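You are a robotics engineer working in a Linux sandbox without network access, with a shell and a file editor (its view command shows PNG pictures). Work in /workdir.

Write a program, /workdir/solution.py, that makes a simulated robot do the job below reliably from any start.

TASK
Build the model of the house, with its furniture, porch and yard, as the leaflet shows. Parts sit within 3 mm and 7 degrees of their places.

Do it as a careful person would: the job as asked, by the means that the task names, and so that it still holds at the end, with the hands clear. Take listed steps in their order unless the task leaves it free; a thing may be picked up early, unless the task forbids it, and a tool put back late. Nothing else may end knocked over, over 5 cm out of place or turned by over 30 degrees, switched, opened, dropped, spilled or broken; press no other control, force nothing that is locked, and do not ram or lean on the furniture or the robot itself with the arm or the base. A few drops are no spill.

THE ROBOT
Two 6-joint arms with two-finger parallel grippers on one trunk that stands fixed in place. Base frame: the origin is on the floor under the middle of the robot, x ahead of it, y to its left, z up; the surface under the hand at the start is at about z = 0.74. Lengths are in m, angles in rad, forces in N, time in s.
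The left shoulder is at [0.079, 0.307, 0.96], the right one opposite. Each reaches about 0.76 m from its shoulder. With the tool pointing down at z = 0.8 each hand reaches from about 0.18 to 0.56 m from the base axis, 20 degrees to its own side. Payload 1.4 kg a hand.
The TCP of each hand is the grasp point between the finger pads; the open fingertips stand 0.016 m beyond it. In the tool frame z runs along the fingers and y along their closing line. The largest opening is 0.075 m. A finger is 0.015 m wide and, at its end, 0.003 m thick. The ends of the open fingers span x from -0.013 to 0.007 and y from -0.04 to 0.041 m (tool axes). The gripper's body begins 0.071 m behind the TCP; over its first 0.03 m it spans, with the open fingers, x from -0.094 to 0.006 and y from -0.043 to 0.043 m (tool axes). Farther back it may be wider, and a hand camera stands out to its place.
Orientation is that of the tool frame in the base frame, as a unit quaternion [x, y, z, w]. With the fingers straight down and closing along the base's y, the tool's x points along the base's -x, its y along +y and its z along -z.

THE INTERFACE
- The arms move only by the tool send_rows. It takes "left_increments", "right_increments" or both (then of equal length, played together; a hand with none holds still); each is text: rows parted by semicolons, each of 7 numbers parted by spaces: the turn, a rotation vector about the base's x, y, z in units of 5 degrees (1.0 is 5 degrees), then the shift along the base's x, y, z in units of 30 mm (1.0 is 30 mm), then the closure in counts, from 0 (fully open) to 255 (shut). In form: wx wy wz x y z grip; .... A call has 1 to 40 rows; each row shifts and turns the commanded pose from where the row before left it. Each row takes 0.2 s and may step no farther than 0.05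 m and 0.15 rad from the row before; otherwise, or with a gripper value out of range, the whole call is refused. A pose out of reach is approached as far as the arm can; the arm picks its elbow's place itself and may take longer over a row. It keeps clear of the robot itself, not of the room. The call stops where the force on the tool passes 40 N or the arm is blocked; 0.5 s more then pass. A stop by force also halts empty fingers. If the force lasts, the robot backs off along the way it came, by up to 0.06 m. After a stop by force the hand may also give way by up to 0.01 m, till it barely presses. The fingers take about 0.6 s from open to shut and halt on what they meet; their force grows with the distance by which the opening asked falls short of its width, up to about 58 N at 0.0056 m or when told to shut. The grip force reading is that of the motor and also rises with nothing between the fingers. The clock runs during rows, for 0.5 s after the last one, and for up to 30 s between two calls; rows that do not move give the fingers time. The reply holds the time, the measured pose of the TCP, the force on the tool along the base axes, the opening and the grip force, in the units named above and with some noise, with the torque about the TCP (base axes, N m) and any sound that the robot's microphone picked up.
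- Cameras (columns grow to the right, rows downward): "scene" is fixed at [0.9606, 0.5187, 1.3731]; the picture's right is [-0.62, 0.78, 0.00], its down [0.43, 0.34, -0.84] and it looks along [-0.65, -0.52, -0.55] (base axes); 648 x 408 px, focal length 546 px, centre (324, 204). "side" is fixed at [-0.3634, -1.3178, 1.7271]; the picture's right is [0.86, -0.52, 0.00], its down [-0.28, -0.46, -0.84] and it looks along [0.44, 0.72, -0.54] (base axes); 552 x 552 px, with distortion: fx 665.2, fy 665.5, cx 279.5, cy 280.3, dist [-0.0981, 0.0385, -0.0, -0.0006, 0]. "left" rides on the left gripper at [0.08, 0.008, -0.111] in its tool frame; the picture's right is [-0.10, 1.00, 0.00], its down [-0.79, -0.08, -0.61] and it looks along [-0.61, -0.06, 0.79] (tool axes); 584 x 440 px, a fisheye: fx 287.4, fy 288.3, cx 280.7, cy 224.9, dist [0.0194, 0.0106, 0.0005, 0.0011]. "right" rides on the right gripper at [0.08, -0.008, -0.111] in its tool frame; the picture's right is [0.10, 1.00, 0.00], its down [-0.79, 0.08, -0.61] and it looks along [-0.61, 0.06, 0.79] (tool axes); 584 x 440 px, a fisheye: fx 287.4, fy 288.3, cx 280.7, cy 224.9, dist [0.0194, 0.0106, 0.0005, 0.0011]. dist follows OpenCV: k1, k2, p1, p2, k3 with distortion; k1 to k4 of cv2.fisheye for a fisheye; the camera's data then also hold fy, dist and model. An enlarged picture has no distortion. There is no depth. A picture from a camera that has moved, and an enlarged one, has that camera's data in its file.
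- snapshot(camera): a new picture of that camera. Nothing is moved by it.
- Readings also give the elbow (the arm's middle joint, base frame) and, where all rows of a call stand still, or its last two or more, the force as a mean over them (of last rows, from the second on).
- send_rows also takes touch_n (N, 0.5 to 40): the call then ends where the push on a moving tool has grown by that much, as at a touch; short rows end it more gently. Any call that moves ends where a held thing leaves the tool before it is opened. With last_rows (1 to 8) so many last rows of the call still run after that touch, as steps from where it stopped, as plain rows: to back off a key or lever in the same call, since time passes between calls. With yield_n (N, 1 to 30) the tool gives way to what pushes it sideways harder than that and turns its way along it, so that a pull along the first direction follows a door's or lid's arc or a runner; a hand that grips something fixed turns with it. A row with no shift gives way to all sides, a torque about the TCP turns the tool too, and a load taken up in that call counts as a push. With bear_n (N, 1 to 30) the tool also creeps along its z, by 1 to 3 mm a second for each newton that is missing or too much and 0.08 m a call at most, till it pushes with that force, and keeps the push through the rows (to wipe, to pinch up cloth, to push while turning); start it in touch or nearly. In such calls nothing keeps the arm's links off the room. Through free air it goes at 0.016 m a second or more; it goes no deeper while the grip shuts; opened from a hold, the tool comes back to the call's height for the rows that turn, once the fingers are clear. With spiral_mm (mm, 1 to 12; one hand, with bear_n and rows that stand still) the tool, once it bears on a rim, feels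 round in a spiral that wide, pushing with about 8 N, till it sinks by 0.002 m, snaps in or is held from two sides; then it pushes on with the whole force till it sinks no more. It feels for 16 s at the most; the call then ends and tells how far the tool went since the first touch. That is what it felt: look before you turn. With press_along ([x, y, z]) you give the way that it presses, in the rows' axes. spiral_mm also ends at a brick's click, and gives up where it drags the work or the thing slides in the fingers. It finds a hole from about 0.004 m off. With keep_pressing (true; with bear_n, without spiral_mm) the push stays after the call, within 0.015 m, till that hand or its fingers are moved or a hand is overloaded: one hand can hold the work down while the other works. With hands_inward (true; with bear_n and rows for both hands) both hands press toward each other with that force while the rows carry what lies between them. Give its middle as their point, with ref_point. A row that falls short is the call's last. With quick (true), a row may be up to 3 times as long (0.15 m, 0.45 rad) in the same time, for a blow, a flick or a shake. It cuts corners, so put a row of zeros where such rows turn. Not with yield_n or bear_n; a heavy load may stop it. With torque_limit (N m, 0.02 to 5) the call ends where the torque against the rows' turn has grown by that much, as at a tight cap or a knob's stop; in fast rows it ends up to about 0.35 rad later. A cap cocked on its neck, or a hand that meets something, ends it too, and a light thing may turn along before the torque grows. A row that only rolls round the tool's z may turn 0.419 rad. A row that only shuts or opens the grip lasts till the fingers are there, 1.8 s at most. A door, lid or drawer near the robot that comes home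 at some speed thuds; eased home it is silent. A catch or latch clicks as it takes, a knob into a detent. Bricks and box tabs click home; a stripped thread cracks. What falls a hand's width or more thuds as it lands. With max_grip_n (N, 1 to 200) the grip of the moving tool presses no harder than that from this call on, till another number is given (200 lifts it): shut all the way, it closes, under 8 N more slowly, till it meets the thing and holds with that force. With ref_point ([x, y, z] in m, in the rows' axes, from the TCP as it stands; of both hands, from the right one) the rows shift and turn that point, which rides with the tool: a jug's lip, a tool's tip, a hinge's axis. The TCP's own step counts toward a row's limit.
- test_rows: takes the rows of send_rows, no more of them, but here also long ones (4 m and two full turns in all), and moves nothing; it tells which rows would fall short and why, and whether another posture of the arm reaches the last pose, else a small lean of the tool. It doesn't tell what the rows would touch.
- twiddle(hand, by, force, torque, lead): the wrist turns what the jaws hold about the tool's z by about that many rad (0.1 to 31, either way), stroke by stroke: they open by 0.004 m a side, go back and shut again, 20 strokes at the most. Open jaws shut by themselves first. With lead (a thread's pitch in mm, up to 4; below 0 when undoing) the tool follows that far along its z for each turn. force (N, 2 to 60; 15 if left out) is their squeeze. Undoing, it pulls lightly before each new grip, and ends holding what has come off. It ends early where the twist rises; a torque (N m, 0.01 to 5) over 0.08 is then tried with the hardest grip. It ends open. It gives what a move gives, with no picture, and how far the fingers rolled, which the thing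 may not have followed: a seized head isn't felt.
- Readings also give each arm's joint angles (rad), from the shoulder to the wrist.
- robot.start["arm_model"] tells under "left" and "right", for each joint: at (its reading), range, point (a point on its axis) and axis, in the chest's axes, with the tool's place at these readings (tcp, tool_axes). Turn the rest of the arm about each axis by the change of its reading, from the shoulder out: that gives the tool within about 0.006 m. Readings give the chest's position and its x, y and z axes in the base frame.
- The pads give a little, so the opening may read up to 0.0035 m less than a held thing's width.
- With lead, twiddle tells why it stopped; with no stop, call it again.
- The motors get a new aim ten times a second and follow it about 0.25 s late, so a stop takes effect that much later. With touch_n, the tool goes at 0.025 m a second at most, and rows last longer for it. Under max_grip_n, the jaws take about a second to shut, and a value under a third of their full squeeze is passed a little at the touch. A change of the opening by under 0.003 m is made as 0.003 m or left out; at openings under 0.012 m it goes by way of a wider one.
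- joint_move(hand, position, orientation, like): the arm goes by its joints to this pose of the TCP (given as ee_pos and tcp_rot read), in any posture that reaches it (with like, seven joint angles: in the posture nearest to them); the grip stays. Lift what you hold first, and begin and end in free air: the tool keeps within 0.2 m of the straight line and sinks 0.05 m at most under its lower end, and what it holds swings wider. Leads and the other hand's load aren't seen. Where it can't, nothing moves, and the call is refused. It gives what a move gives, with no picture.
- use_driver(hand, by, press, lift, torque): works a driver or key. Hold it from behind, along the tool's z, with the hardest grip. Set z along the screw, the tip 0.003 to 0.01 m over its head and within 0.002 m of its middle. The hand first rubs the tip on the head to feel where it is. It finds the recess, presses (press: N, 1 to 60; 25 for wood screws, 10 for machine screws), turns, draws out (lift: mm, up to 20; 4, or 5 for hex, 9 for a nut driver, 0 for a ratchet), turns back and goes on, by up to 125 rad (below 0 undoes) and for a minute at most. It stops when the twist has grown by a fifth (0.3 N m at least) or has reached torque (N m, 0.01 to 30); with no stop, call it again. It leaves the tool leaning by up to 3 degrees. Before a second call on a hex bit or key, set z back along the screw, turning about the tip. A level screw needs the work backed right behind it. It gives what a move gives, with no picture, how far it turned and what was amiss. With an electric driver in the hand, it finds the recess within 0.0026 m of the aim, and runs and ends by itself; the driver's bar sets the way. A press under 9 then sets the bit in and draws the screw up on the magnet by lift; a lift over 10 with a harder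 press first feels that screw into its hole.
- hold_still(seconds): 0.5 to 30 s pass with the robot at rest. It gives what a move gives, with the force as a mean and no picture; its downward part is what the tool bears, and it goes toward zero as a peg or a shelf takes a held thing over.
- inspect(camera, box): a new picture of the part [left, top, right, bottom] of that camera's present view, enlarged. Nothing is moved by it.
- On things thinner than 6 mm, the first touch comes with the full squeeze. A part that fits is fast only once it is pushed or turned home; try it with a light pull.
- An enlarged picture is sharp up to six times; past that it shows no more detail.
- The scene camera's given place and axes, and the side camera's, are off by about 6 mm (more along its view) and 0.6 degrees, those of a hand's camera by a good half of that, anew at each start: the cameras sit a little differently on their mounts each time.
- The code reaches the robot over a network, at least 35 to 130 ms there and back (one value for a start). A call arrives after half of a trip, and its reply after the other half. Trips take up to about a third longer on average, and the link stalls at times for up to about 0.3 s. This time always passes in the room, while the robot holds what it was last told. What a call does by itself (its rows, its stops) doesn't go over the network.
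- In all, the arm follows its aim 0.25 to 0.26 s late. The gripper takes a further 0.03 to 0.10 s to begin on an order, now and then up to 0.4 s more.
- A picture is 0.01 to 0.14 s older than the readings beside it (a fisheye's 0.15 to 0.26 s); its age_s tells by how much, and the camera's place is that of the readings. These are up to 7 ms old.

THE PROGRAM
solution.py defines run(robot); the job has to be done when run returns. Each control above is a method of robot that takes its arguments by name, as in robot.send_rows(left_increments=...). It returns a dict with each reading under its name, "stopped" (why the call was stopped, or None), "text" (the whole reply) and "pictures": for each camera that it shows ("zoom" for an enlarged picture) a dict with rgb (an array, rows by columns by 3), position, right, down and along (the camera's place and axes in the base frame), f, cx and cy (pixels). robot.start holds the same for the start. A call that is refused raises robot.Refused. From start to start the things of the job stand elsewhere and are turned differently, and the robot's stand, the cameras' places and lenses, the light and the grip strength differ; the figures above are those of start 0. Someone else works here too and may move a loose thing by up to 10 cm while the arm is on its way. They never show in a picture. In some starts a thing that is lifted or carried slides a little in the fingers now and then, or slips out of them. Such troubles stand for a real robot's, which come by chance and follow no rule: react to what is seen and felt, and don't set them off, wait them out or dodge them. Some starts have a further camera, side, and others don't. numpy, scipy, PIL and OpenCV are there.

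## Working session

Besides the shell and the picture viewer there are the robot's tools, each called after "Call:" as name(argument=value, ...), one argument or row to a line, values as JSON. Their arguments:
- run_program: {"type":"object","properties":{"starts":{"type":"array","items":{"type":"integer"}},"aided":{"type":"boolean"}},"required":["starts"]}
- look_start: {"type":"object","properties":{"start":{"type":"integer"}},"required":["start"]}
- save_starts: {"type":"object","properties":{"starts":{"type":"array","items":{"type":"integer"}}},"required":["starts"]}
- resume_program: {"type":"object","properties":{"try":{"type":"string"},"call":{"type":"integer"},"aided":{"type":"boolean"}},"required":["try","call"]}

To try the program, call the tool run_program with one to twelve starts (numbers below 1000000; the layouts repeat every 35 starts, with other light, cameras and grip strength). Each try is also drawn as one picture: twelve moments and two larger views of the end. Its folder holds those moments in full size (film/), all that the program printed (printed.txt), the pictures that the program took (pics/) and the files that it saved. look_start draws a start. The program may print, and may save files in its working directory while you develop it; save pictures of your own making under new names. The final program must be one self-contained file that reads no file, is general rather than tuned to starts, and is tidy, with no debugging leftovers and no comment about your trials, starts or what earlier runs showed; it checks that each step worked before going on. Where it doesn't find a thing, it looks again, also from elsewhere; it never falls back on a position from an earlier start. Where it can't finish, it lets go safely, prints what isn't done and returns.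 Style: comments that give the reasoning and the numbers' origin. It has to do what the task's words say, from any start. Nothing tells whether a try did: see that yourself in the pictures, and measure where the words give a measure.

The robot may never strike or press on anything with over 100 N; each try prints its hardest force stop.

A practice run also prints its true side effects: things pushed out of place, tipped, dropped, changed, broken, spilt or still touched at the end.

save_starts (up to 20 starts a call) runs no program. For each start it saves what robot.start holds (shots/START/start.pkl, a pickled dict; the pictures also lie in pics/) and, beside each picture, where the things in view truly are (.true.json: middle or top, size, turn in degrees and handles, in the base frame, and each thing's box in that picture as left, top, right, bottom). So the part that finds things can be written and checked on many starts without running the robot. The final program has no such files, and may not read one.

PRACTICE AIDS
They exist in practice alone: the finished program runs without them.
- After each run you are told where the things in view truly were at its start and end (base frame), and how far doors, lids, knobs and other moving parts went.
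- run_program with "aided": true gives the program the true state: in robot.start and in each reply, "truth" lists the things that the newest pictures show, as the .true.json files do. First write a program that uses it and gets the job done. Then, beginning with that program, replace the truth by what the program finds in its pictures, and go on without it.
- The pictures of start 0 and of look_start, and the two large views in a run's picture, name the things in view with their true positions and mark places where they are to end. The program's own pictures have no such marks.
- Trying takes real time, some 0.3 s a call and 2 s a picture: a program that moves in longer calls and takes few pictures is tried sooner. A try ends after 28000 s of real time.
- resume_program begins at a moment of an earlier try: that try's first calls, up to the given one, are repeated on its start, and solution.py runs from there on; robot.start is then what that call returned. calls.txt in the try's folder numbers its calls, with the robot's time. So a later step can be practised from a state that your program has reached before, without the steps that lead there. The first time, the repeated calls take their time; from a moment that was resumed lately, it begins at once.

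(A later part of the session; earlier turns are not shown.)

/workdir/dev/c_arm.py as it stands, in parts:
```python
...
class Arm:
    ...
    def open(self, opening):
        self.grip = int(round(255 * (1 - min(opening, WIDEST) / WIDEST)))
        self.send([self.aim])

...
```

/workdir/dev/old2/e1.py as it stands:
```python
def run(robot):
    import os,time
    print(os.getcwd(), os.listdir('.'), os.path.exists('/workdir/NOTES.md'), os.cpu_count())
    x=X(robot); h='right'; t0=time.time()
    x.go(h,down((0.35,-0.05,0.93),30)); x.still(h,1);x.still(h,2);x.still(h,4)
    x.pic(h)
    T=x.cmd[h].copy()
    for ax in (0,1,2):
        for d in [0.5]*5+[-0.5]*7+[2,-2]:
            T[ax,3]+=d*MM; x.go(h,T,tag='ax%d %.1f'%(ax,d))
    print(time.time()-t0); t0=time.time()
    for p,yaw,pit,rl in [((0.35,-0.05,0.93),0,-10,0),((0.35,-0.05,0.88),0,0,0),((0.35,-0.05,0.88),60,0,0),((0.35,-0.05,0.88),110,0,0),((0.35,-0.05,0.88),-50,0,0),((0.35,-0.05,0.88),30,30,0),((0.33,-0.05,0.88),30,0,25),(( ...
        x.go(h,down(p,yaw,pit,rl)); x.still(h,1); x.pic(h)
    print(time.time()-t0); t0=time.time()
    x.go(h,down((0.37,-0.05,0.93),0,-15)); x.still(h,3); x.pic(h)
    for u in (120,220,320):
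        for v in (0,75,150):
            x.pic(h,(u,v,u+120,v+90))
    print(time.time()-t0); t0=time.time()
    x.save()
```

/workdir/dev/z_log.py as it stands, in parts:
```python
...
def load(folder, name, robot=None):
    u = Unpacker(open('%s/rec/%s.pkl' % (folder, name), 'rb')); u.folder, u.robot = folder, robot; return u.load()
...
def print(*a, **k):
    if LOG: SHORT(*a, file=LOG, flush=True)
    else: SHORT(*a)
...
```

```bash
cd /workdir/dev; cat e1.py; grep -n "" ../runs/037_start213/log.txt | sed -n '/PUT c721/,/c790/p' | cut -c1-220 | head -90
```

```text
import pickle,sys,glob,numpy as np
np.set_printoptions(precision=3,suppress=True,linewidth=200)
run,c0,c1=sys.argv[1],int(sys.argv[2]),int(sys.argv[3])
moves,sends=pickle.load(open(glob.glob('/workdir/runs/%s*'%run)[0]+'/rec/moves.pkl','rb'))
for c in range(c0,c1+1):
    name,k,r=moves[c-1]
    if name!='send_rows': print(c,name,k); continue
    h='left' if 'left_increments' in k else 'right'
    print(c,h,len(k[h+'_increments'].split(';')),r['stopped'],np.array(r[h+'_ee_pos']),np.array(r[h+'_joint angles']),r[h+'_ft_force'],r[h+'_opening'],[l[:200] for l in r['text'].split('\n') if not l.startswith(('left_','right_','t:','chest'))][:3])
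845: PUT c721 left bed seat (368.0 -100.6 844.6 yaw -90.6 lean 0.2) lean 10
846:   travel left 2 16.3s [-0.1 -0.8 -0.1 -0.8 -0.2  6.7]
847:   travel right 1 2.9s [-0.1 -0.3 -0.2  2.5 -1.2 -2.7]
848:   fixed 0.68 [-0.1 -0.2 -0.1 -3.5  2.2 -0.6]
849:   fixed 0.67 [-0.1 -0.  -0.  -0.6  1.5  0.5]
850:  m134 c727 p[257, 258, 259] ok 1.5s lawn_base 0.66/71 bed 0.68/485 | cam[ 0.2 -0.1  0.   0.1  0.4  0.7] cam[ 0.1 -0.1 -0.1 -0.5 -0.4 -0.1] cam[-0.   0.1 -0.   2.   2.1 -0.7] bed[-0.4  0.7  1.  -0.7  0.3 -0.7]
851:     rel [ 1.6  0.9 -0.6 -0.8  0.9 31. ]
852:   fix c728 8 [ 0.4 -0.3 -0.6 -1.  -1.7 -4.5] lead [  1 -29  37 -25  -6   3] F [ 0  0 -1]
853:   glide c729 8 [-0.4 -0.4 -0.1  0.5 -1.2  5.9] lead [  1 -33  49 -34  -6   3] F [ 1 -3  0]
854:   fix c730 6 [-0.3  0.  -0.1 -0.3 -1.4  0.9] lead [ -2 -23  48 -30  -2   4] F [-7  9 -2]
855:   fixed 0.68 [ 0.   0.1  0.   0.7 -1.6  1.1]
856:   fixed 0.68 [-0.   0.  -0.   0.  -0.   0.1]
857:  m135 c733 p[260, 261, 262] ok 2.4s lawn_base 0.65/49 bed 0.69/344 | cam[ 0.2  0.1  0.1 -0.2  0.1 -0.7] cam[ 0.   0.  -0.   0.2  0.1 -0.7] cam[ 0.  -0.1 -0.  -2.4 -0.3 -0.3] bed[-1.8 -4.4  0.8  0.3  0.9  0.1]
858:     rel [ 1.3 -4.5  0.4  0.4 -0.1 11.5]
859:   fix c734 1 [-1.7  0.   0.4  2.   0.7 -1.8] lead [  7   5 -25  17  12   4] F [ 0  0 -2]
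860:   fix c735 3 [-0.3 -0.4  0.2 -1.5  4.3 -1.3] lead [   6   94 -202  110    5    3] F [ 4 -5  0]
861:   fix c736 5 [ 0.2  0.1  0.  -4.8  7.6 -3.6] lead [   6  218 -461  239   -1    2] F [ 2 -2  0]
862:   fix c737 10 [-0.3 -0.2 -0.  -9.1 12.8 -3.9] lead [   7  438 -910  471   -1    4] F [-5  8 -2]
863:   PRESSING c741
864:   fix c741 16 [ -5.8  -4.1  -0.3 -17.1  20.7  -2.8] lead [ 4  4  3 45 -3 -1] F [ 2 -3  1]
865:   glide c743 29 [  2.6   1.9  -0.1 -12.1  14.7   4.7] lead [   2  107 -175   75    1    0] F [ 2 -2  4]
866:   glide c744 19 [  2.1   1.5   0.2 -10.3  13.9  -2.8] lead [   3   89 -184   97    2   -2] F [0 0 0]
867:   fixed 0.63 [ 0.4 -0.   0.2  2.2 -6.9 -5.1]
868:   locate 0.30 -> 0.39 [ 0.  0. -0.  0.  0.  0.]
869:   fixed 0.63 [-0.3  0.1 -0.1 -0.1  4.8  4. ]
870:  m136 c747 p[263, 264, 265] ok 3.9s lawn_base 0.54/74 bed 0.58/232 | cam[ 0.1 -0.2 -0.1 -0.4 -0.4 -0.5] cam[-0.1  0.1  0.1  0.  -0.4  0.1] cam[ 0.2 -0.1 -0.2 -2.4 -1.8 -1.3] bed[-1.3 -0.8  0.5 -0.1  0.5  0.4]
871:     rel [ -1.4   0.7  -0.7 -13.3 -13.    8.7]
872:   fix c748 18 [  0.5   0.8  -0.4 -10.   11.8  -6.1] lead [   3  189 -380  193    5    4] F [-1  2  0]
873:   fix c749 16 [ -0.4  -0.2   0.  -11.4  15.4  -6.1] lead [   3  384 -800  418    4    2] F [ 1 -3  1]
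874:   PRESSING c752
875:   fix c752 20 [ -1.6  -1.4  -0.1 -24.9  35.5 -19.3] lead [  4 -17   9  -7  -1   2] F [ 2 -3  1]
876:   fixed 0.65 [-0.   0.2  0.3  5.9 -0.7  0.7]
877:   locate 0.37 -> 0.43 [0. 0. 0. 0. 0. 0.]
878:   fixed 0.65 [-0.   0.  -0.  -0.   0.1  0. ]
879:  m137 c755 p[266, 267, 268] ok 5.8s lawn_base 0.40/160 porch_roo 0.35/139 upper_flo 0.36/975 bed 0.65/95 | cam[ 0.3  0.2  0.5 -0.6  1.2  0.4] cam[ 0.1  0.1 -0.1 -0.2  0.2  0. ] cam[-0.2  0.1 -0.3 -0.6  4.7  1.9] bed
880:     rel [  0.4   6.   -0.1 -37.2 -23.5  -7.1]
881:   fix c756 43 [-0.3 -0.5 -0.5 -1.5  0.1  2.1] lead [  1  15 -30  17  -8   2] F [-1  1  0]
882:   fix c757 3 [-0.5 -0.3 -0.3  0.6 -2.3  2.2] lead [  1  12 -19  15  -7   8] F [0 0 0]
883:   fix c758 3 [ 0.5  0.6 -0.  -0.8  1.8 -1.6] lead [ 3  2 -3  0 -2  9] F [-5  4 -1]
884:   fix c759 2 [-0.1  0.   0.2  1.  -0.1 -1.3] lead [ 3 -9 -4 -2  1  7] F [-1  0 -1]
885:   fix c760 2 [-0.1 -0.1  0.2  0.9 -0.   0.4] lead [ 5 -8 -4  7  1  1] F [ 1 -2  0]
886:   fix c761 1 [ 0.1  0.1 -0.2 -0.6  1.4  0.8] lead [  4  -1 -10   3   2   6] F [-2  1  0]
887:   glide c763 45 [-0.4 -0.3 -0.  -1.  -2.5  0.2] lead [  1  15 -31  20  -3   0] F [-2  1 -1]
888:   locate 0.37 -> 0.43 [-0.  0.  0.  0.  0.  0.]
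889:  m138 c765 p[269, 270] FAILED 8.6s lawn_base 0.50/44 upper_flo 0.35/1197 doorway_w 0.35/103 bed 0.46/324 | cam[ 0.1 -0.1 -0.2  0.2 -0.1  0.4] cam[-0.1  0.   0.1 -0.1 -0.1  0.2] bed[-0.8 -0.7 -2.1 -2.   1.2 -1.2]
890:     rel [-0.   0.  -0.2 -0.9 -1.6  0. ]
891:  result [-0.   0.  -0.2 -0.9 -1.6  0. ] misfit 2.2 0.2
892:STEP c765 t1540 mem 442
893: confirm column (288.2 -76.1 771.0 yaw -90.5 lean 0.1)
894:   travel right 3 10.0s [-0.2  0.6  0.  -0.1 -1.6  1. ]
895:   locate 0.40 -> 0.45 [-0.  0.  0.  0.  0.  0.]
896:  m139 c769 p[271] ok 4.8s lawn_base 0.64/371 doorway_w 0.36/174 porch_roo 0.28/124 upper_flo 0.26/411 | cam[ 0.   0.1 -0.1  0.3  0.5  0. ] DOUBT column:0.31 porch_roo:0.28 upper_flo:0.26
897:   travel right 1 4.1s [ 0.7 -0.2 -0.1  2.3 -0.   0.6]
898:   locate 0.45 -> 0.53 [-0. -0.  0.  0.  0.  0.]
899:  m140 c771 p[272] ok 2.1s lawn_base 0.65/220 doorway_w 0.36/311 | cam[-0.1  0.2 -0.   0.  -0.4  0.6]
900:   travel right 2 4.3s [-0.4  0.1 -0.3 -1.2 -0.5 -0.5]
901:  m141 c774 p[273] ok 1.4s lawn_base 0.50/230 | cam[ 0.   0.   0.   0.1  0.2 -0.2]
902:  near column 0.16 (287.5 -76.6 768.5 yaw -90.4 lean 11.3) [  0.3 -11.4  -0.3  -0.2   0.2  -2.5] 1.6s
903:   refit column 0.48 [  0.2 -11.3  -0.2  -0.8   0.2   0.7]
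904:  there 
905:STEP c774 t1573 mem 442
906: confirm upper_flo (368.1 -58.0 832.3 yaw -88.8 lean 0.1)
907:   travel right 1 3.6s [ 0.2  0.7  0.4 -0.2  2.  -1.6]
908:  m142 c776 p[274] ok 0.3s lawn_base 0.58/69 | cam[-0.1  0.   0.1 -0.3 -0.1 -0.1] DOUBT column:0.29
909:   travel right 1 3.4s [-0.5 -0.8 -0.   0.8 -0.6  1.2]
910:  m143 c778 p[275] ok 0.5s lawn_base 0.61/101 | cam[ 0.   0.1  0.  -0.4  0.   0.2]
911:   travel left 2 5.9s [-0.4 -0.2  0.3 -1.8  2.4  0.5]
912:  m144 c781 p[276] ok 1.1s lawn_base 0.53/130 | cam[ 0.  -0.  -0.1 -0.3 -0.3 -0.2] DOUBT short_bri:0.21
913:  near upper floor 0.23 (359.8 -48.0 820.8 yaw -84.7 lean 6.9) [  0.8   6.8   4.2  -8.8   9.7 -11.5] 1.4s
914:   refit upper_flo 0.39 [-0.1  0.2 -1.5 -1.2  1.5 -0.6] misfit 3.2 0.8
915:  there seated
916:STEP c781 t1594 mem 442
917: confirm short_bri (369.6 13.7 771.2 yaw -0.8 lean 0.4)
918:   travel left 1 3.1s [-0.2 -0.4 -0.1  3.3 -0.   1.2]
919:  m145 c783 p[277] ok 1.3s lawn_base 0.49/226 upper_flo 0.30/298 | cam[-0.   0.   0.1 -0.1  0.8 -0.1] DOUBT doorway_w:0.30 upper_flo:0.30
920:   travel left 1 3.1s [-0.2  0.7 -0.3 -1.4 -1.  -0.8]
921:  m146 c785 p[278] ok 0.7s lawn_base 0.52/142 | cam[ 0.1 -0.   0.1  0.4 -0.  -0.4]
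922:   travel left 1 3.8s [ 0.9 -0.5 -0.3 -0.6 -0.8 -1.2]
923:  m147 c787 p[279] ok 1.0s lawn_base 0.48/227 | cam[ 0.  -0.1 -0.1  0.1 -0.2  0. ]
924:  near short brick wall 0.12 (364.1 26.5 761.7 yaw 7.1 lean 25.6) [-24.   -7.9   6.4  -5.1  12.9  -9.5] 0.5s
925:   refit short_bri 0.22 [ 3.8  0.7 -1.5  1.  -2.3  0.8] misfit 3.7 3.8
926:  NOT THERE seated
927:STEP c787 t1612 mem 442
928: confirm upper_flo (367.0 -56.2 831.6 yaw -90.3 lean 0.3)
929:   travel left 2 4.1s [-0.6  0.3 -0.1 -0.9  0.7  1.4]
930:  m148 c790 p[280] ok 0.2s lawn_base 0.59/47 | cam[ 0.  -0.  -0.  -0.  -0.1  0. ]
```

```bash
cd /workdir/dev; python3 e1.py 037_start213 728 760 | cut -c1-230; cat z_log.py | head -150
```

```text
728 left 5 None [ 0.372 -0.095  0.883] [ 0.908  1.04   0.     0.635  1.297  1.428 -0.66 ] [-0.3, 0.0, -1.0] 0.0483 ["left joints allow a turn about the tool's z of: [1.396, -2.793]"]
729 left 7 None [ 0.374 -0.095  0.882] [ 0.902  1.012  0.     0.693  1.253  1.421 -0.656] [1.3, -2.7, -0.5] 0.0483 ["left joints allow a turn about the tool's z of: [1.396, -2.793]"]
730 left 2 None [ 0.372 -0.096  0.876] [ 0.904  1.018  0.     0.705  1.243  1.417 -0.656] [-7.4, 9.4, -1.6] 0.0483 ["left joints allow a turn about the tool's z of: [1.396, -2.793]"]
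731 inspect {'camera': 'left', 'box': [157, 86, 382, 310]}
732 inspect {'camera': 'right', 'box': [224, 80, 321, 178]}
733 inspect {'camera': 'scene', 'box': [263, 136, 371, 244]}
734 left 23 None [ 0.374 -0.095  0.874] [ 0.906  1.196  0.     0.367  1.459  1.431 -0.658] [0.4, -0.3, -1.7] 0.0483 ["left joints allow a turn about the tool's z of: [1.396, 0.0]"]
735 left 10 None [ 0.37  -0.092  0.874] [ 0.915  1.169  0.     0.417  1.449  1.452 -0.654] [4.1, -5.1, 0.0] 0.0483 ["left joints allow a turn about the tool's z of: [1.396, 0.0]"]
736 left 12 None [ 0.367 -0.089  0.872] [ 0.916  1.133  0.     0.499  1.415  1.449 -0.658] [2.3, -1.6, 0.2] 0.0483 ["left joints allow a turn about the tool's z of: [1.396, -0.175]"]
737 left 15 None [ 0.362 -0.084  0.872] [ 0.916  1.035  0.     0.689  1.314  1.449 -0.658] [-5.4, 7.9, -2.5] 0.0483 ["left joints allow a turn about the tool's z of: [1.396, -2.793]"]
738 left 22 None [ 0.348 -0.067  0.871] [ 0.918  0.81   0.     1.105  1.066  1.449 -0.658] [2.1, -2.8, 4.0] 0.0483 ["left joints allow a turn about the tool's z of: [1.396, -2.793]"]
739 left 40 None [ 0.372 -0.1    0.883] [ 0.92   1.157  0.     0.408  1.429  1.447 -0.658] [-1.5, 1.9, -0.5] 0.0483 ["left joints allow a turn about the tool's z of: [1.396, 0.0]"]
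740 left 40 None [ 0.356 -0.077  0.873] [ 0.918  0.801  0.     1.112  1.011  1.449 -0.656] [6.1, -8.1, 1.9] 0.0483 ["left joints allow a turn about the tool's z of: [1.396, -2.793]"]
741 left 3 None [ 0.354 -0.075  0.873] [ 0.918  0.787  0.     1.14   0.993  1.447 -0.658] [1.7, -3.3, 1.4] 0.0483 ["left joints allow a turn about the tool's z of: [1.396, -2.793]"]
742 left 40 None [ 0.361 -0.08   0.871] [ 0.915  1.154  0.     0.468  1.478  1.449 -0.656] [2.1, -3.9, 3.9] 0.0483 ["left joints allow a turn about the tool's z of: [1.396, 0.0]"]
743 left 6 None [ 0.361 -0.081  0.87 ] [ 0.916  1.183  0.     0.412  1.508  1.45  -0.656] [1.5, -2.0, 3.9] 0.0483 ["left joints allow a turn about the tool's z of: [1.396, 0.0]"]
744 left 15 None [ 0.363 -0.082  0.873] [ 0.913  1.173  0.     0.422  1.496  1.45  -0.653] [0.0, 0.2, 0.0] 0.0483 ["left joints allow a turn about the tool's z of: [1.396, -0.175]"]
745 inspect {'camera': 'left', 'box': [158, 87, 396, 325]}
746 inspect {'camera': 'right', 'box': [229, 79, 330, 181]}
747 inspect {'camera': 'scene', 'box': [259, 135, 367, 243]}
748 left 12 None [ 0.366 -0.083  0.869] [ 0.913  1.173  0.     0.436  1.473  1.459 -0.648] [-1.4, 1.5, 0.1] 0.0483 ["left joints allow a turn about the tool's z of: [1.396, -0.175]"]
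749 left 13 None [ 0.364 -0.079  0.869] [ 0.913  1.059  0.     0.66   1.34   1.464 -0.642] [1.4, -2.6, 1.2] 0.0483 ["left joints allow a turn about the tool's z of: [1.396, -2.793]"]
750 left 22 None [ 0.35  -0.064  0.862] [ 0.918  0.86   0.     1.052  1.11   1.466 -0.644] [-2.2, 3.1, 1.3] 0.0483 ["left joints allow a turn about the tool's z of: [1.396, -2.793]"]
751 left 40 None [ 0.373 -0.09   0.872] [ 0.913  1.196  0.     0.375  1.47   1.47  -0.644] [0.5, -0.3, 0.3] 0.0483 ["left joints allow a turn about the tool's z of: [1.396, 0.0]"]
752 left 37 None [ 0.349 -0.061  0.855] [ 0.916  0.859  0.     1.082  1.089  1.47  -0.646] [1.6, -2.6, 0.6] 0.0483 ["left joints allow a turn about the tool's z of: [1.396, -2.793]"]
753 inspect {'camera': 'left', 'box': [159, 86, 422, 348]}
754 inspect {'camera': 'right', 'box': [229, 71, 343, 186]}
755 inspect {'camera': 'scene', 'box': [254, 135, 362, 243]}
756 left 16 None [ 0.372 -0.094  0.865] [ 0.897  0.969  0.     0.841  1.136  1.403 -0.654] [-1.4, 1.2, 0.0] 0.0483 ["left joints allow a turn about the tool's z of: [1.396, -2.793]"]
757 left 5 None [ 0.374 -0.096  0.865] [ 0.895  0.99   0.     0.805  1.152  1.4   -0.649] [0.1, -0.2, -0.1] 0.0483 ["left joints allow a turn about the tool's z of: [1.396, -2.793]"]
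758 left 2 None [ 0.373 -0.092  0.861] [ 0.892  1.     0.     0.799  1.169  1.398 -0.648] [-5.2, 4.2, -1.3] 0.0483 ["left joints allow a turn about the tool's z of: [1.396, -2.793]"]
759 left 5 None [ 0.374 -0.095  0.861] [ 0.895  0.993  0.     0.81   1.15   1.401 -0.644] [-0.6, -0.1, -0.7] 0.0483 ["left joints allow a turn about the tool's z of: [1.396, -2.793]"]
760 left 2 None [ 0.374 -0.095  0.863] [ 0.895  0.99   0.     0.812  1.15   1.401 -0.644] [1.4, -2.1, -0.1] 0.0483 ["left joints allow a turn about the tool's z of: [1.396, -2.793]"]


# ======================= dev only =======================
import pickle, time, io, traceback, weakref, resource
def peak(): return resource.getrusage(resource.RUSAGE_SELF).ru_maxrss // 1024
np.set_printoptions(precision=2, suppress=True, linewidth=200)
def d6(d): return (d / six(1, 1)).round(1)
def p6(T): return '(%.1f %.1f %.1f yaw %.1f lean %.1f)' % (*(T[:3, 3] / MM), np.degrees(np.arctan2(T[1, 0], T[0, 0])), np.degrees(angle(T[:3, 2], Z)))
def name_of(b): return getattr(getattr(b, 'kind', None), 'name', 'cam' if b.shape in (FIELD, FAR_FIELD) or b.shape is None else 'body').replace(' ', '_')[:9]
SHARED = {n: v for n, v in globals().items() if isinstance(v, (Kind, Body, Shape))}
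SHARED |= {n + '.shape': v.shape for n, v in SHARED.items() if isinstance(v, (Kind, Body))}
SHARED |= {'TRUNK%d' % i: b for i, b in enumerate(TRUNK)} | {'LINK%d' % i: b for i, b in enumerate(LINK_SHAPES)} | {'hand%d' % i: hand_shape(i) for i in range(77)}
SHARED_ID = {id(v): n for n, v in SHARED.items()}
class Packer(pickle.Pickler):
    def persistent_id(self, o):
        if isinstance(o, Recorder): return 'ROBOT'
        if isinstance(o, np.ndarray) and o.ndim == 3 and o.size > 100000: return ('pic', PICS[id(o)][0]) if id(o) in PICS else ('drop', 0)
        return SHARED_ID.get(id(o))
    def reducer_override(self, o):
        if type(o) in CLASSES.values(): return (object.__new__, (type(o),), {k: v for k, v in o.__dict__.items() if k not in ('image', 'claims')} | ({'claims': None, 'claimers': []} if isinstance(o, View) else {}))
        return NotImplemented
class Unpacker(pickle.Unpickler):
    folder, robot = '.', None
    def persistent_load(self, n):
        if n == 'ROBOT': return self.robot
        if isinstance(n, tuple):
            if n[0] != 'pic': return None
            a = cv2.imread('%s/rec/%03d.png' % (self.folder, n[1]))[..., ::-1].copy(); return a
        return SHARED[n]
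    def find_class(self, module, name):
        return CLASSES[name] if name in CLASSES else super().find_class(module, name)
CLASSES = {n: v for n, v in globals().items() if isinstance(v, type) and v.__module__ == Body.__module__ and n not in ('Packer', 'Unpacker')}
import sys, types, os
sys.modules['devclasses'] = types.ModuleType('devclasses')
for n, v in CLASSES.items(): v.__module__ = 'devclasses'; setattr(sys.modules['devclasses'], n, v)
PICS = {}
def dump(o, name):
    with open('rec/%s.pkl' % name, 'wb') as f: Packer(f).dump(o)
def load(folder, name, robot=None):
    u = Unpacker(open('%s/rec/%s.pkl' % (folder, name), 'rb')); u.folder, u.robot = folder, robot; return u.load()
class Recorder:
    def __init__(self, robot):
        os.makedirs('rec', exist_ok=True); self.robot, self.start, self.Refused, self.calls, self.moves, self.t = robot, robot.start, robot.Refused, 0, [], 0
        self.keep(robot.start)
    def keep(self, r):
        self.last = r
        for p in r.get('pictures', {}).values():
            p['rgb'] = np.asarray(p['rgb']); n = LAST['pics'] = LAST.get('pics', -1) + 1; PICS[id(p['rgb'])] = (n,); weakref.finalize(p['rgb'], PICS.pop, id(p['rgb']), None); cv2.imwrite('rec/%03d.png' % n, p['rgb'][..., ::-1])
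    def __getattr__(self, name):
        def call(**k):
            r = getattr(self.robot, name)(**k); self.calls += 1; self.keep(r)
            self.moves.append((name, k, {a: b for a, b in r.items() if a != 'pictures'}))
            extra = [l for l in r['text'].split('\n') if any(w in l.lower() for w in ('sound', 'hear', 'thud', 'click'))]
            if r['stopped'] or extra: both('  !! call', self.calls, r['stopped'], extra)
            return r
        return call
def wrap(owner, name):
    def deco(f):
        old = owner[name] if isinstance(owner, dict) else getattr(owner, name)
        new = lambda *a, **k: f(old, *a, **k)
        owner.__setitem__(name, new) if isinstance(owner, dict) else setattr(owner, name, new)
    return deco
LAST = {}
SHORT = print
LOG = None
def print(*a, **k):
    if LOG: SHORT(*a, file=LOG, flush=True)
    else: SHORT(*a)
def both(*a): SHORT(*a); LOG and print(*a)
@wrap(globals(), 'fit')
def _(old, pairs, others, priors, reach):
    pairs = list(pairs); bodies = dict.fromkeys(b for v, b in pairs); m, c = old(pairs, others, priors, reach)
    LAST.update(m=m, c=c, d={b: difference(b.local, T) for b, (T, _) in priors.items()}, s={b: support(m, b) for b in bodies}, k={b: sum(x.count for x in m if x.body is b) for b in bodies}); return m, c
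def calls(self): return getattr(self.robot, 'calls', 0)
@wrap(Scene, 'measure')
def _(old, self, views, subject=None, doubt=None, keep=(), reach=3 * MM):
    n = [PICS.get(id(v.rgb), (-1,))[0] for v in views]; t = time.time(); before = set(self.doubtful)
    LAST['n'] = LAST.get('n', 0) + 1
    if LOG: dump((self, (views, subject, doubt, keep, reach)), 'm%03d' % LAST['n'])
    ok = old(self, views, subject, doubt, keep, reach)
    print('  m%d c%d p%s %s %.1fs' % (LAST['n'], calls(self), n, 'ok' if ok else 'FAILED', time.time() - t), *('%s %.2f/%d' % (name_of(b), s, LAST['k'][b]) for b, s in LAST['s'].items() if b is subject or (b is self.base and s) or (LAST['k'][b] > 60 and s < .4)),
          '|', *('%s%s' % (name_of(b), d6(d)) for b, d in LAST['d'].items() if b is subject or b.shape in (FIELD, FAR_FIELD) or b.shape is None), *(['DOUBT'] + ['%s:%.2f' % (name_of(b), self.doubts[b]) for b in set(self.doubtful) - before] if set(self.doubtful) - before else []))
    return ok
@wrap(Scene, 'inspect')
def _(old, self):
    print(' INSPECT c%d' % calls(self)); LAST['refits'] = True
    try: old(self)
    finally: LAST['refits'] = False
@wrap(Scene, 'refit')
def _(old, self, views, part, doubt):
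    T = part.T; s = old(self, views, part, doubt)
    if LAST.get('refits'): print('   refit', name_of(part), '%.2f' % s, d6(difference(part.T, T)), *('misfit %.1f %.1f' % tuple(np.divide(seat.misfit(part), (MM, DEG))) for seat in self.seats if self.sitter(seat) is part))
    return s
@wrap(Scene, 'locate')
def _(old, self, view, bodies, prior, reach):
    LAST['best'] = []; log = []; inner = globals()['best_fit']
    def spy(pairs, others, body, cov): log.append(support(LAST['m'])); log.append(nudged(prior[0], LAST['d'][body])); return inner(pairs, others, body, cov)
    globals()['best_fit'] = spy
    try: r = old(self, view, bodies, prior, reach)
    finally: globals()['best_fit'] = inner
    if log and LAST['best'][0] > log[0] + .04: print('   locate %.2f -> %.2f' % (log[0], LAST['best'][0]), d6(difference(view.camera.local, log[1])))
    if view.camera.shape is FAR_FIELD: print('   fixed %.2f' % r, d6(difference(view.camera.local, prior[0])))
    return r
@wrap(Scene, 'find_leaflet')
def _(old, self, views):
    old(self, views); print('  leaflet', p6(inv(self.tray.T) @ self.leaflet.T), 'found' if self.leaflet.parent is None else 'NOT FOUND')
@wrap(Scene, 'check_holders')
def _(old, self, views):
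    if LOG: dump((self, views), 'holders')
    old(self, views)
@wrap(Handler, 'way_in')
def _(old, self, *a):
    T = old(self, *a)
    if length(T[:3, 3]) > 1e-5: print('   way_in', (T[:3, 3] / MM).round(1))
    return T
@wrap(Handler, 'reseat')
def _(old, self, seat, part):
    m = lambda: '%.1f %.1f' % tuple(np.divide(seat.misfit(part), (MM, DEG)))
    both(' RESEAT c%d' % calls(self), name_of(part), m()); LAST['seat'] = seat, seat.way_round(part), part
    try: return old(self, seat, part)
    finally: LAST['seat'] = None; print('  result misfit', m())
@wrap(Scene, 'search_base')
def _(old, self, view, seeds=None):
    s, T = old(self, view, seeds); print('  base search %.2f' % s, p6(T)); return s, T
@wrap(Scene, 'measure_fingers')
def _(old, self, arm):
    before = arm.hand.local; LAST['best'] = []; old(self, arm); print('  fingers', arm.name, np.array(LAST['best']), d6(difference(inv(arm.hand.local), inv(before))))
@wrap(globals(), 'best_fit')
def _(old, *a):
    s = old(*a); LAST.setdefault('best', []).append(s); return s
@wrap(Scene, 'find_tray')
def _(old, self, views):
    old(self, views); print('  tray', p6(self.tray.T))
@wrap(Scene, 'find_missing')
def _(old, self, *a):
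    if LOG: LAST['f'] = LAST.get('f', 0) + 1; dump((self, a), 'find%d' % LAST['f'])
    print(' find_missing', LAST.get('f'), *map(name_of, self.missing)); r = old(self, *a); print(' still missing', *map(name_of, self.missing), 'hunches', *('%s %.2f' % (name_of(p), s) for s, p, T in r)); return r
@wrap(Search, 'find')
def _(old, self, kind, rests, places):
    t = time.time(); s, T = old(self, kind, rests, places); print('  find', kind.name, len(rests), len(places), '%.2f' % s, p6(T), '%.1fs' % (time.time() - t)); return s, T
@wrap(Search, 'near')
def _(old, self, kind, T0, loose):
    t = time.time(); s, T = old(self, kind, T0, loose); print('  near', kind.name, '%.2f' % s, p6(T), d6(difference(T, T0)), '%.1fs' % (time.time() - t)); return s, T
@wrap(Scene, 'confirm')
def _(old, self, part):
    print(' confirm', name_of(part), p6(part.T)); LAST['confirms'] = LAST.get('confirms', 0) + 1; LAST['refits'] = True
    try: r = old(self, part)
    finally: LAST['refits'] = False
    print('  there' if r else '  NOT THERE', 'seated' if part.seated else ''); return r
def err(arm, goal): return d6(difference(arm.hand.T @ pose(p=Z * .009), goal @ pose(p=Z * .009)))
```

```bash
cd /workdir/dev; cat f_plan.py
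```

```text
# ----------------------------------------------------------------------------------------------
# Planning: which hand takes a part by which grasp, and the way there. Costs are in units of
# "about as risky as a tool that leans by 45 degrees"; what can't be done costs inf.
# ----------------------------------------------------------------------------------------------

TAKE_GAP, LEAVE_GAP = 14 * MM, 8 * MM  # how much wider than a part the fingers are before and after
STANDOFF = 40 * MM                     # a hand looks at a part from here, and leaves it to here
OVERHEAD = 16 * MM                     # a part arrives this far above where it could touch its seat
MARGIN = 18 * MM                       # what a travelling hand keeps from everything
# From its camera, a hand's fingers are seen between 30 and 55 degrees off the tool's axis.
CLEAR_VIEW, BEHIND_FINGERS = 18 * DEG, 42 * DEG
SPARES = 0.05, 0, -0.03                # rad kept from the joints' ends: as a rule, and if need be; room shrinks alike
REGRASP = 5                            # the cost of changing the grasp on the way


class Part(Body):
    def __init__(self, kind, T=None, parent=None):
        super().__init__(kind.shape, T, parent)
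        self.kind, self.lost = kind, T is None
        self.shunned = []  # the grasps that have failed on it
        self.alarm = GONE  # the support below which it is doubted
        self.score = 1     # how well it showed at the last close look
        self.searches = self.reseats = 0
        self.stalls = self.misses = self.failures = 0  # the troubles in planning for it, in taking it and while it is held
        self.buried = False  # it sits badly, and what covers it has to come off
        self.squared = None  # in a hand: how it was meant to sit in the fingers

    @property
    def placed(self):
        """Whether it has ever been seen."""
        return self.local is not None

    @property
    def seated(self):
        return isinstance(self.parent, Part)

    @property
    def bar(self):
        """The support at which it counts as seen. If close looks keep finding it where a hand has missed it, it just shows poorly."""
        return max(FAINT.get(self.kind, SHOWN) - 0.04 * self.misses, GONE + 0.05)

    @property
    def play(self):
        """How it may stand in a seat, as a covariance: the narrower its foot, the more it can lean and turn."""
        x, y, _ = np.ptp(self.shape.corners[self.shape.corners[:, 2] <= 0], axis=0) / MM
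        axes = np.kron(np.eye(2), self.local[:3, :3])
        return axes @ spread(np.minimum((30 / y, 30 / x, 80 / max(x, y)), 3.5), (0.8, 0.8, 0.4)) @ axes.T

    def square(self):
        """The pads draw a held part between them and square it up; it can only slide and turn along them."""
        self.local = nudged(self.squared, difference(self.local, self.squared) * (0, 1, 0, 1, 0, 1))

    def near(self, other, margin=0):
        return length(self.middle - other.middle) < self.shape.radius + margin


class Seat(Part):
    """A place for a part. Its gates are the heights at which the part has to be threaded on its way down."""

    def __init__(self, kind, local, parent, gates=None, below=None):
        super().__init__(kind, local, parent)
        self.gates, self.below = gates or (kind.depth,), below  # below is the seat of what it is on

    def above(self, height):
        return shifted(self.T, self.parent.T[:3, 2] * height)

    @property
    def ideal(self):
        """Where it would be if what it is on had no play."""
        return self.below.ideal @ self.local if self.below else self.T

    def way_round(self, part):
        turns = self.kind.turns
        return turns[length(difference(inv(self.T) @ part.T, turns)[:, :3]).argmin()]

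    def landing(self, part):
        """Where a part comes to stand that is let go just above it."""
        turn = self.way_round(part)
        return self.T @ nudged(turn, difference(inv(self.T) @ part.T, turn) * (0, 0, 1, 1, 1, 0))

    def misfit(self, part):
        """How far the part's middle is from its ideal place, and by how much it is turned."""
        T, turned = inv(self.ideal) @ part.T, inv(self.T @ self.way_round(part)) @ part.T
        turns = length(difference(turned, np.eye(4))[:3]) if len(self.kind.turns) <= 4 else angle(T[:3, 2], Z)
        return length(apply(T, self.shape.middle) - self.shape.middle), turns

    def holds(self, part):
        """Whether the part is down in it, whatever it makes of the play."""
        *aside, height = apply(inv(self.T), part.T[:3, 3])
        return part.kind is self.kind and np.hypot(*aside) < 4.5 * MM and abs(height) < 3 * MM and self.misfit(part)[1] < 9 * DEG

    def true(self, part):
        """The task allows 3 mm and 7 degrees. Some is kept for the error of measuring, and for the play of what the floor carries."""
        return all(np.less(self.misfit(part), ((1.4 if self.kind is FLOOR else 2.4) * MM, 5 * DEG)))

    def tolerates(self, part):
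        return all(np.less(self.misfit(part), (2.9 * MM, 6.5 * DEG)))


def backed(tool, distance=STANDOFF):
    return tool @ pose(p=-Z * distance)


def approach(tool):
    """The poses that are checked of a hand's last stretch. The camera is too small for the two ends to tell all."""
    return [tool, backed(tool), backed(tool, STANDOFF / 2)]


def rate(arm, tools, openings, obstacles, spare):
    """The cost of each row of tool poses; its first pose is the one at the work."""
    shape = tools.shape[:-3]
    tools, openings = tools.reshape(-1, *tools.shape[-3:]), np.broadcast_to(openings, shape).ravel().clip(None, WIDEST)
    cost, ease, room = np.full(len(tools), np.inf), np.ones(len(tools)), np.ones(len(tools))
    ok = np.flatnonzero((slack(joints_for(arm.side, tools[:, 0])) > -0.35) & (tools[:, 0, 2, 2] < 0.3))
    for k in range(tools.shape[1]):
        if len(ok):
            q = arm.joints(tools[ok, k], 2)
            ease[ok] = np.minimum(ease[ok], slack(q))
            q, ok = q[ease[ok] > spare], ok[ease[ok] > spare]
        if len(ok):
            room[ok] = np.minimum(room[ok], arm.clearance(q, openings[ok], obstacles))
            ok = ok[room[ok] > (spare - 0.05) * 0.03]
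    cost[ok] = ((angle(tools[ok, 0, :3, 2], -Z) / (45 * DEG)) ** 2 + 2 * (1 - np.minimum(ease[ok] / 0.3, 1)) ** 2
                + 2 * (1 - np.minimum(room[ok] / (5 * MM), 1)) ** 2)
    return cost.reshape(shape)


def take_costs(arm, kind, T, grasps, widths, obstacles, spare=SPARES[0]):
    """For a part that stands at T: by grasp and by the way round."""
    tools = T @ kind.turns @ grasps[:, None]
    ways = np.stack([*approach(tools), shifted(tools, Z * (kind.depth + 10 * MM))], 2)
    return rate(arm, ways, widths[:, None] + TAKE_GAP, obstacles, spare)


def put_costs(arm, seat, grasps, widths, obstacles, spare=SPARES[0], short=0):
    """By grasp and by the way round. The part is let go short of its seat by this much."""
    held = seat.kind.turns @ grasps[:, None]
    low, top = seat.above(short) @ held, seat.gates[0] + OVERHEAD
    ways = np.stack([low, seat.above(top) @ held, backed(low, STANDOFF / 2), seat.above(top / 2) @ held], 2)
    return rate(arm, ways, widths[:, None] + LEAVE_GAP, obstacles, spare)


def route(arm, goal, obstacles):
    """Joint angles to go through to goal, keeping a margin from all things, except near the two ends."""
    ends, opening, load = np.array([arm.q, goal]), arm.opening, arm.cargo
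    room = arm.clearances(ends, opening, obstacles, load)

    def free(q):
        # That one thing is very close at an end is no leave to come as close to the others.
        allowed = np.minimum(room, room.min(1, keepdims=True).clip(margin / 2, None))
        need = (allowed - MM + slope * length((q[:, None] - ends) * LEVERS)[..., None]).min(1).clip(None, margin)
        return (arm.clearances(q, opening, obstacles, load) >= need).all(1)

    tools = arm.tool(ends)
    exits = [way for d in (0.03, 0.06, 0.1) for way in (shifted(tools, Z * d), backed(tools, d))]
    for slope, count, margin in ((0.25, 0, MARGIN), (0.25, 150, MARGIN), (0.1, 400, MARGIN), (0.05, 400, MARGIN / 2), (0, 400, MARGIN / 3)):
        between = ends[0] + RANDOM.uniform(-0.2, 1.2, (count, 1)).clip(0, 1) * (ends[1] - ends[0])
        between += RANDOM.normal(size=(count, 6)) * RANDOM.uniform(0, 0.35, (count, 1))
        nodes = arm.joints(np.concatenate([*exits, shifted(arm.tool(between), RANDOM.uniform(0, 0.18, (count, 1)) * Z)]), 1)
        nodes = np.vstack([arm.trail[-8 if count else -1:], nodes[slack(nodes) > 0]])
        nodes = np.vstack([ends, nodes[free(nodes)][:70]])
        span = length((nodes[:, None] - nodes) * LEVERS)
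        cost, sound = span + 0.04, set()
        # Legs are checked only as the shortest way comes to need them.
        for _ in range(150):
            distance, before = dijkstra(cost, indices=0, return_predecessors=True)
            if np.isinf(distance[1]):
                break
            path = [1]
            while path[0]:
                path.insert(0, before[path[0]])
            for a, b in itertools.pairwise(path):
                if (a, b) not in sound and not free(np.linspace(nodes[a], nodes[b], int(span[a, b] / 0.01) + 3)).all():
                    cost[a, b] = cost[b, a] = np.inf
                    break
                sound.add((a, b))
            else:
                return nodes[path[1:]]
    raise NoWay(f'the {arm.name} arm has no free way')


def viewpoints(arm, target, distances, obstacles, bearing=CLEAR_VIEW):
    """The joint angles from which the hand's camera has target at this angle from the tool's axis."""
    azimuth, pitch, roll, distance = (v.ravel() for v in np.meshgrid(
        np.arange(0, 360, 20) * DEG, np.arange(10, 81, 14) * DEG, np.array([0, -35, 35, -70, 70]) * DEG, distances))
    sight = about(2, azimuth) @ about(1, -pitch) @ about(2, roll)
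    R = sight @ about(1, bearing) @ DOWN
    q = arm.joints(pose(R, target + sight[:, :, 2] * distance[:, None] - R @ inv(arm.hand.local)[:3, 3]), 2)
    q = q[slack(q) > 0.1]
    return q[arm.clearance(q, WIDEST, obstacles, arm.cargo) > MARGIN] if len(q) else q


def telling(eye, body, others, blind):
    """How many of a body's edge points show from eye, and how well they tell its place along blind."""
    points, along = body.shape.seen_edges(apply(inv(body.T), eye), body.shape.radius / 16)
    sight = apply(body.T, points) - eye
    across = unit(np.cross(sight, along @ body.T[:3, :3].T))[cast(others, eye, unit(sight)) > length(sight) - 0.3 * MM]
    return (0.08 + (across @ blind) ** 2).sum()


def meetings(giver, taker, given, taken, widths, part, obstacles, spare):
    """The giver's joint angles at which both hands can have the part by these grasps, or None."""
    places = np.array(list(itertools.product((0.27, 0.33, 0.39), (-0.12, -0.04, 0.04, 0.12), (0.88, 0.93, 0.98, 1.03))))
    poses = pose(Rotation.random(20000, RANDOM).as_matrix(), RANDOM.choice(places, 20000)) @ pose(p=-part.shape.middle)
    poses = poses[(slack(joints_for(giver.side, poses @ given)) > 0.1) & (slack(joints_for(taker.side, poses @ taken)) > 0.1)]
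    if not len(poses):
        return None
    cost = poses[:, 2, 3] * 10  # the lower, the shorter a fall
    for arm, grasp, width in zip((giver, taker), (given, taken), widths):
        cost = cost + rate(arm, np.stack(approach(poses @ grasp), 1), width + TAKE_GAP, obstacles, 0.15)
    for k in np.argsort(cost)[:min(25, np.isfinite(cost).sum())]:
        q = giver.joints(poses[k] @ given)
        taking = taker.joints(np.array(approach(poses[k] @ taken)))
        if (gaps(apply(poses[k], part.shape.skin(8 * MM)), 0, obstacles).min() > 15 * MM
                and taker.clearance(taking, widths[1] + TAKE_GAP, giver.bodies(q, widths[0] + LEAVE_GAP)).min() > 0.04 * spare):
            return q
    return None


def next_move(arms, part, seat, spots, obstacles, spare):
    """The first move of the cheapest way to get a part into its seat.

    ('take', arm, grasp, width), ('put', arm, seat, turn) or ('pass', giver, q, taker, grasp, width).
    If no one grasp will do, the part is set down at one of the spots, or changes hands, or both.
    """
    kind, holder = part.kind, next((arm for arm in arms if arm.load is part), None)
    grasps, widths, costs = kind.grasps
    if spare < SPARES[0] and not holder:  # where the usual grasps won't do, one between them may
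        pinch = pose(p=Z * Kind.PINCH)
        changes = RANDOM.uniform(-1, 1, (3, len(grasps), 6)) * six((0, 5, 0), (2, 0, 2))
        grasps = np.concatenate([grasps, *(grasps @ pinch @ nudged(np.eye(4), changes) @ inv(pinch))])
        widths, costs = np.tile(widths, 4), np.r_[costs, np.tile(costs + 0.3, 3)]
    for grasp in part.shunned:
        costs = costs + 1.5 * np.exp(-length(difference(kind.turns @ grasps[:, None], grasp) / six(20, 6)).min(1) ** 2)
    if holder:
        own = inv(part.local)[None], np.array([holder.opening + MM])
        starts = {holder: (np.zeros(1), *own)}
    else:
        taking = {arm: take_costs(arm, kind, part.T, grasps, widths, obstacles, spare) + costs[:, None] for arm in arms}
        starts = {arm: (cost.min(1), grasps, widths) for arm, cost in taking.items()}
    allowance = (min(spare, 0), kind.drop) if holder else (SPARES[0], 0)
    options = []

    def offer(cost, arm, i, move):
        if np.isfinite(cost):
            grasp = None if holder else kind.turns[taking[arm][i].argmin()] @ grasps[i]
            options.append((cost, move if holder else ('take', arm, grasp, widths[i])))

    def offer_puts(place, then):
        for arm, (cost, held, held_widths) in starts.items():
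            some = np.flatnonzero(np.isfinite(cost))
            if len(some):
                total = put_costs(arm, place, held[some], held_widths[some], obstacles, *allowance) + cost[some, None] + then
                i, k = np.unravel_index(total.argmin(), total.shape)
                offer(total.min(), arm, some[i], ('put', arm, place, kind.turns[k]))

    def best():
        return min(options, key=lambda option: option[0], default=(np.inf, None))

    offer_puts(seat, 0)
    if spots and best()[0] > REGRASP + 3:
        finish = {arm: put_costs(arm, seat, grasps, widths, obstacles).min(1) + costs for arm in arms}
        useful = []
        for spot in spots():
            then = min((take_costs(arm, kind, spot.T, grasps[ok], widths[ok], obstacles).min(1) + cost[ok]).min(initial=np.inf)
                       for arm, cost in finish.items() for ok in [np.isfinite(cost)])
            if np.isfinite(then) and (holder or length(spot.middle - part.middle) > 5 * MM):
                useful.append((spot, then + REGRASP))
                offer_puts(*useful[-1])
            if len(options) > 8:
                break
        if best()[0] > 2 * REGRASP + 5:
            for giver, (cost, held, held_widths) in starts.items():
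                taker = next(arm for arm in arms if arm is not giver)
                onward = np.min([finish[taker]] + [put_costs(taker, spot, grasps, widths, obstacles).min(1) + then + costs
                                                   for spot, then in useful[:4]], 0)
                for total, i, grasp, width in passes(kind, (cost, held, held_widths), (onward, grasps, widths))[:25]:
                    q = meetings(giver, taker, held[i], grasp, (held_widths[i], width), part, obstacles, spare)
                    if q is not None:
                        offer(total + REGRASP, giver, i, ('pass', giver, q, taker, grasp, width))
                        break
    if not options:
        raise NoWay(f'no grasp brings the {kind.name} to its place')
    return best()[1]


def passes(kind, giving, taking):
    """Pairs of grasps that leave room for both hands, cheapest first: cost, giver's number, grasp, width."""
    (cost, held, held_widths), (onward, grasps, widths) = giving, taking
    turns = kind.turns[::max(1, len(kind.turns) // 4)]
    takers = np.flatnonzero(np.isfinite(onward))
    takers = takers[np.argsort(onward[takers] + RANDOM.random(len(takers)))[:70]]
    pairs = []
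    for i in np.argsort(cost + RANDOM.random(len(cost)))[:min(20, np.isfinite(cost).sum())] if len(takers) else ():
        giver = [Body(hand_shape(round((held_widths[i] + LEAVE_GAP) / MM)), held[i])]
        tools = turns[:, None] @ grasps[takers]
        room = gaps(apply(tools, hand_points(np.minimum(widths[takers] + TAKE_GAP, WIDEST))), HAND_RADII, giver).min(2)
        pairs += [(cost[i] + onward[takers[j]] + 2 * (1 - min(room[k, j] / (10 * MM), 1)), i, tools[k, j], widths[takers[j]])
                  for k, j in zip(*np.nonzero(room > 3 * MM))]
    return sorted(pairs, key=lambda pair: pair[0])
```

```bash
cd /workdir/dev; cat > l1.py <<'E'
import pickle,sys,glob,numpy as np
np.set_printoptions(precision=3,suppress=True,linewidth=200)
for d in sorted(sum((glob.glob('/workdir/runs/%s*'%r) for r in sys.argv[1:]),[])):
    try: moves,sends=pickle.load(open(d+'/rec/moves.pkl','rb'))
    except Exception as e: print(d,'no moves'); continue
    low=[];oor=[]
    for c,(name,k,r) in enumerate(moves,1):
        if name!='send_rows': continue
        h='left' if 'left_increments' in k else 'right'
        e=r[h+'_joint angles'][3]
        if e<0.75: low.append('%d%s:%.2f%s'%(c,h[0],e,'*' if r[h+'_ee_pos'][2]<0.93 else ''))
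        if 'out of reach' in r['text']: oor.append(c)
    print(d.split('/')[-1],len(moves),'oor',oor,' '.join(low[:28]),len(low))
E
python3 l1.py 034 036 037 | cut -c1-420
```

```text
034_start116 953 oor [188] 121l:0.74* 124l:0.73* 130l:0.68* 144l:0.70* 229r:0.67* 635l:0.65 636l:0.62 693l:0.59 799l:0.61 890l:0.75 10
034_start120 1075 oor [] 141r:0.51* 142r:0.67* 146r:0.52* 147r:0.58* 148r:0.51* 149r:0.53* 150r:0.56* 151r:0.51* 152r:0.62* 156r:0.59* 171l:0.65* 177l:0.73* 181l:0.72* 183l:0.74* 187l:0.72* 188l:0.72* 189l:0.72* 190l:0.73* 194l:0.73* 210r:0.69* 248r:0.73* 300r:0.62 304r:0.70* 305r:0.70* 306r:0.69* 307r:0.70* 308r:0.61* 497l:0.71* 43
/workdir/runs/034_start131 no moves
034_start138 919 oor [] 191l:0.75* 219l:0.61* 224l:0.60* 289l:0.62 473r:0.68* 617l:0.69 647l:0.69 652l:0.69 680r:0.72* 743l:0.59 10
034_start144 949 oor []  0
034_start155 979 oor [] 157l:0.68* 162l:0.70* 166l:0.72* 170l:0.74* 183r:0.72* 304r:0.74 308r:0.67* 309r:0.67* 310r:0.63* 311r:0.64* 312r:0.58* 451l:0.70* 456l:0.73* 457l:0.73* 458l:0.74* 459l:0.71* 460l:0.70* 655l:0.69* 663l:0.59* 756r:0.65 777r:0.60 778r:0.62 22
034_start159 188 oor []  0
034_start17 1054 oor [] 280l:0.69* 285l:0.74* 315l:0.61 789r:0.69 822l:0.64 828l:0.73 857l:0.66 7
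034_start18 948 oor [] 204r:0.72* 210r:0.75* 211r:0.61* 435l:0.68* 436l:0.71* 453l:0.74* 622l:0.73* 7
034_start21 1061 oor [] 195r:0.72* 463l:0.64* 466l:0.74 570l:0.69* 846r:0.74* 848r:0.74* 849r:0.74* 850r:0.74* 851r:0.70* 971l:0.74 10
034_start81 1027 oor [] 137l:0.74* 145l:0.70* 164l:0.74* 213r:0.75* 214r:0.69 620l:0.68 678l:0.73 679l:0.75 721r:0.58 798l:0.67 10
034_start85 1056 oor [] 137r:0.74* 157l:0.67* 167l:0.73* 168l:0.74* 170l:0.74* 196r:0.72* 268r:0.70* 269r:0.65* 270r:0.64* 271r:0.61* 427l:0.72* 428l:0.74* 430l:0.71* 431l:0.73* 432l:0.74* 433l:0.71* 436l:0.64* 437l:0.73* 566r:0.72* 685l:0.75* 690l:0.75* 794r:0.61* 827r:0.62* 23
036_start177 966 oor [] 454r:0.72* 1
036_start183 1010 oor [] 119l:0.75* 120l:0.74* 123l:0.68* 126l:0.74* 621l:0.60* 622l:0.70* 694r:0.74* 7
036_start185 1012 oor [] 125l:0.67* 126l:0.63* 127l:0.62* 131l:0.62* 132l:0.62* 133l:0.57* 134l:0.57* 135l:0.59* 261r:0.74* 265r:0.69* 266r:0.67* 267r:0.66* 268r:0.64* 269r:0.58* 270r:0.73* 527r:0.74* 623l:0.74* 626l:0.74* 629l:0.57* 772r:0.69 790r:0.72 851l:0.73 856l:0.71 23
036_start195 1724 oor [] 138l:0.67* 265l:0.67* 288l:0.75* 670l:0.75 671l:0.75 5
036_start197 948 oor [] 236l:0.60* 291l:0.62 665l:0.71 3
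036_start199 958 oor [] 147l:0.59* 152l:0.71* 153l:0.68* 157l:0.73* 158l:0.72* 159l:0.73* 160l:0.75* 164l:0.73* 759l:0.70 760l:0.66 10
036_start200 1062 oor [378] 242l:0.67 1
036_start202 1041 oor [768] 63r:0.74 257l:0.73* 291l:0.62 683l:0.74* 4
037_start210 918 oor [] 231l:0.62* 268l:0.61 619l:0.65* 641l:0.70* 644l:0.69* 729l:0.70 6
037_start211 1167 oor [161, 182, 206] 156l:0.62* 161l:0.64* 162l:0.64* 177l:0.60* 182l:0.64* 183l:0.64* 192l:0.67 199l:0.62* 204l:0.64* 205l:0.62* 206l:0.67* 207l:0.67* 217l:0.53* 328l:0.61* 333l:0.65* 364l:0.71 812l:0.60 887l:0.53 888l:0.73 894l:0.72 911l:0.72 914l:0.74 22
037_start213 2004 oor [] 264l:0.64* 302l:0.72 722l:0.52 723l:0.61* 728l:0.64* 729l:0.69* 730l:0.70* 734l:0.37* 735l:0.42* 736l:0.50* 737l:0.69* 739l:0.41* 742l:0.47* 743l:0.41* 744l:0.42* 748l:0.44* 749l:0.66* 751l:0.38* 763l:0.66* 766l:0.51 1638r:0.65 1733r:0.70 1734r:0.68 1759r:0.72* 1965r:0.66* 1972r:0.72* 1973r:0.62* 27
037_start215 1041 oor [] 210r:0.74* 215r:0.75* 216r:0.59* 246r:0.74* 247r:0.63 982l:0.73 6
037_start216 905 oor [] 505r:0.70* 510r:0.70* 524r:0.69* 3
037_start217 1314 oor [926, 934, 936, 938] 256l:0.65 408l:0.66* 722l:0.67 728l:0.65 729l:0.72* 733l:0.74* 734l:0.70* 735l:0.73* 736l:0.72* 737l:0.70* 744l:0.63 747l:0.62 12
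037_start219 979 oor [] 219r:0.65* 228r:0.61* 455l:0.73* 778r:0.72* 4
037_start230 1023 oor [] 267l:0.63* 285l:0.71* 288l:0.71* 700l:0.68* 705l:0.64* 706l:0.69* 707l:0.66* 708l:0.63* 710l:0.60* 715l:0.68* 719l:0.64* 720l:0.68* 727l:0.69* 730l:0.71* 814l:0.62 15
```

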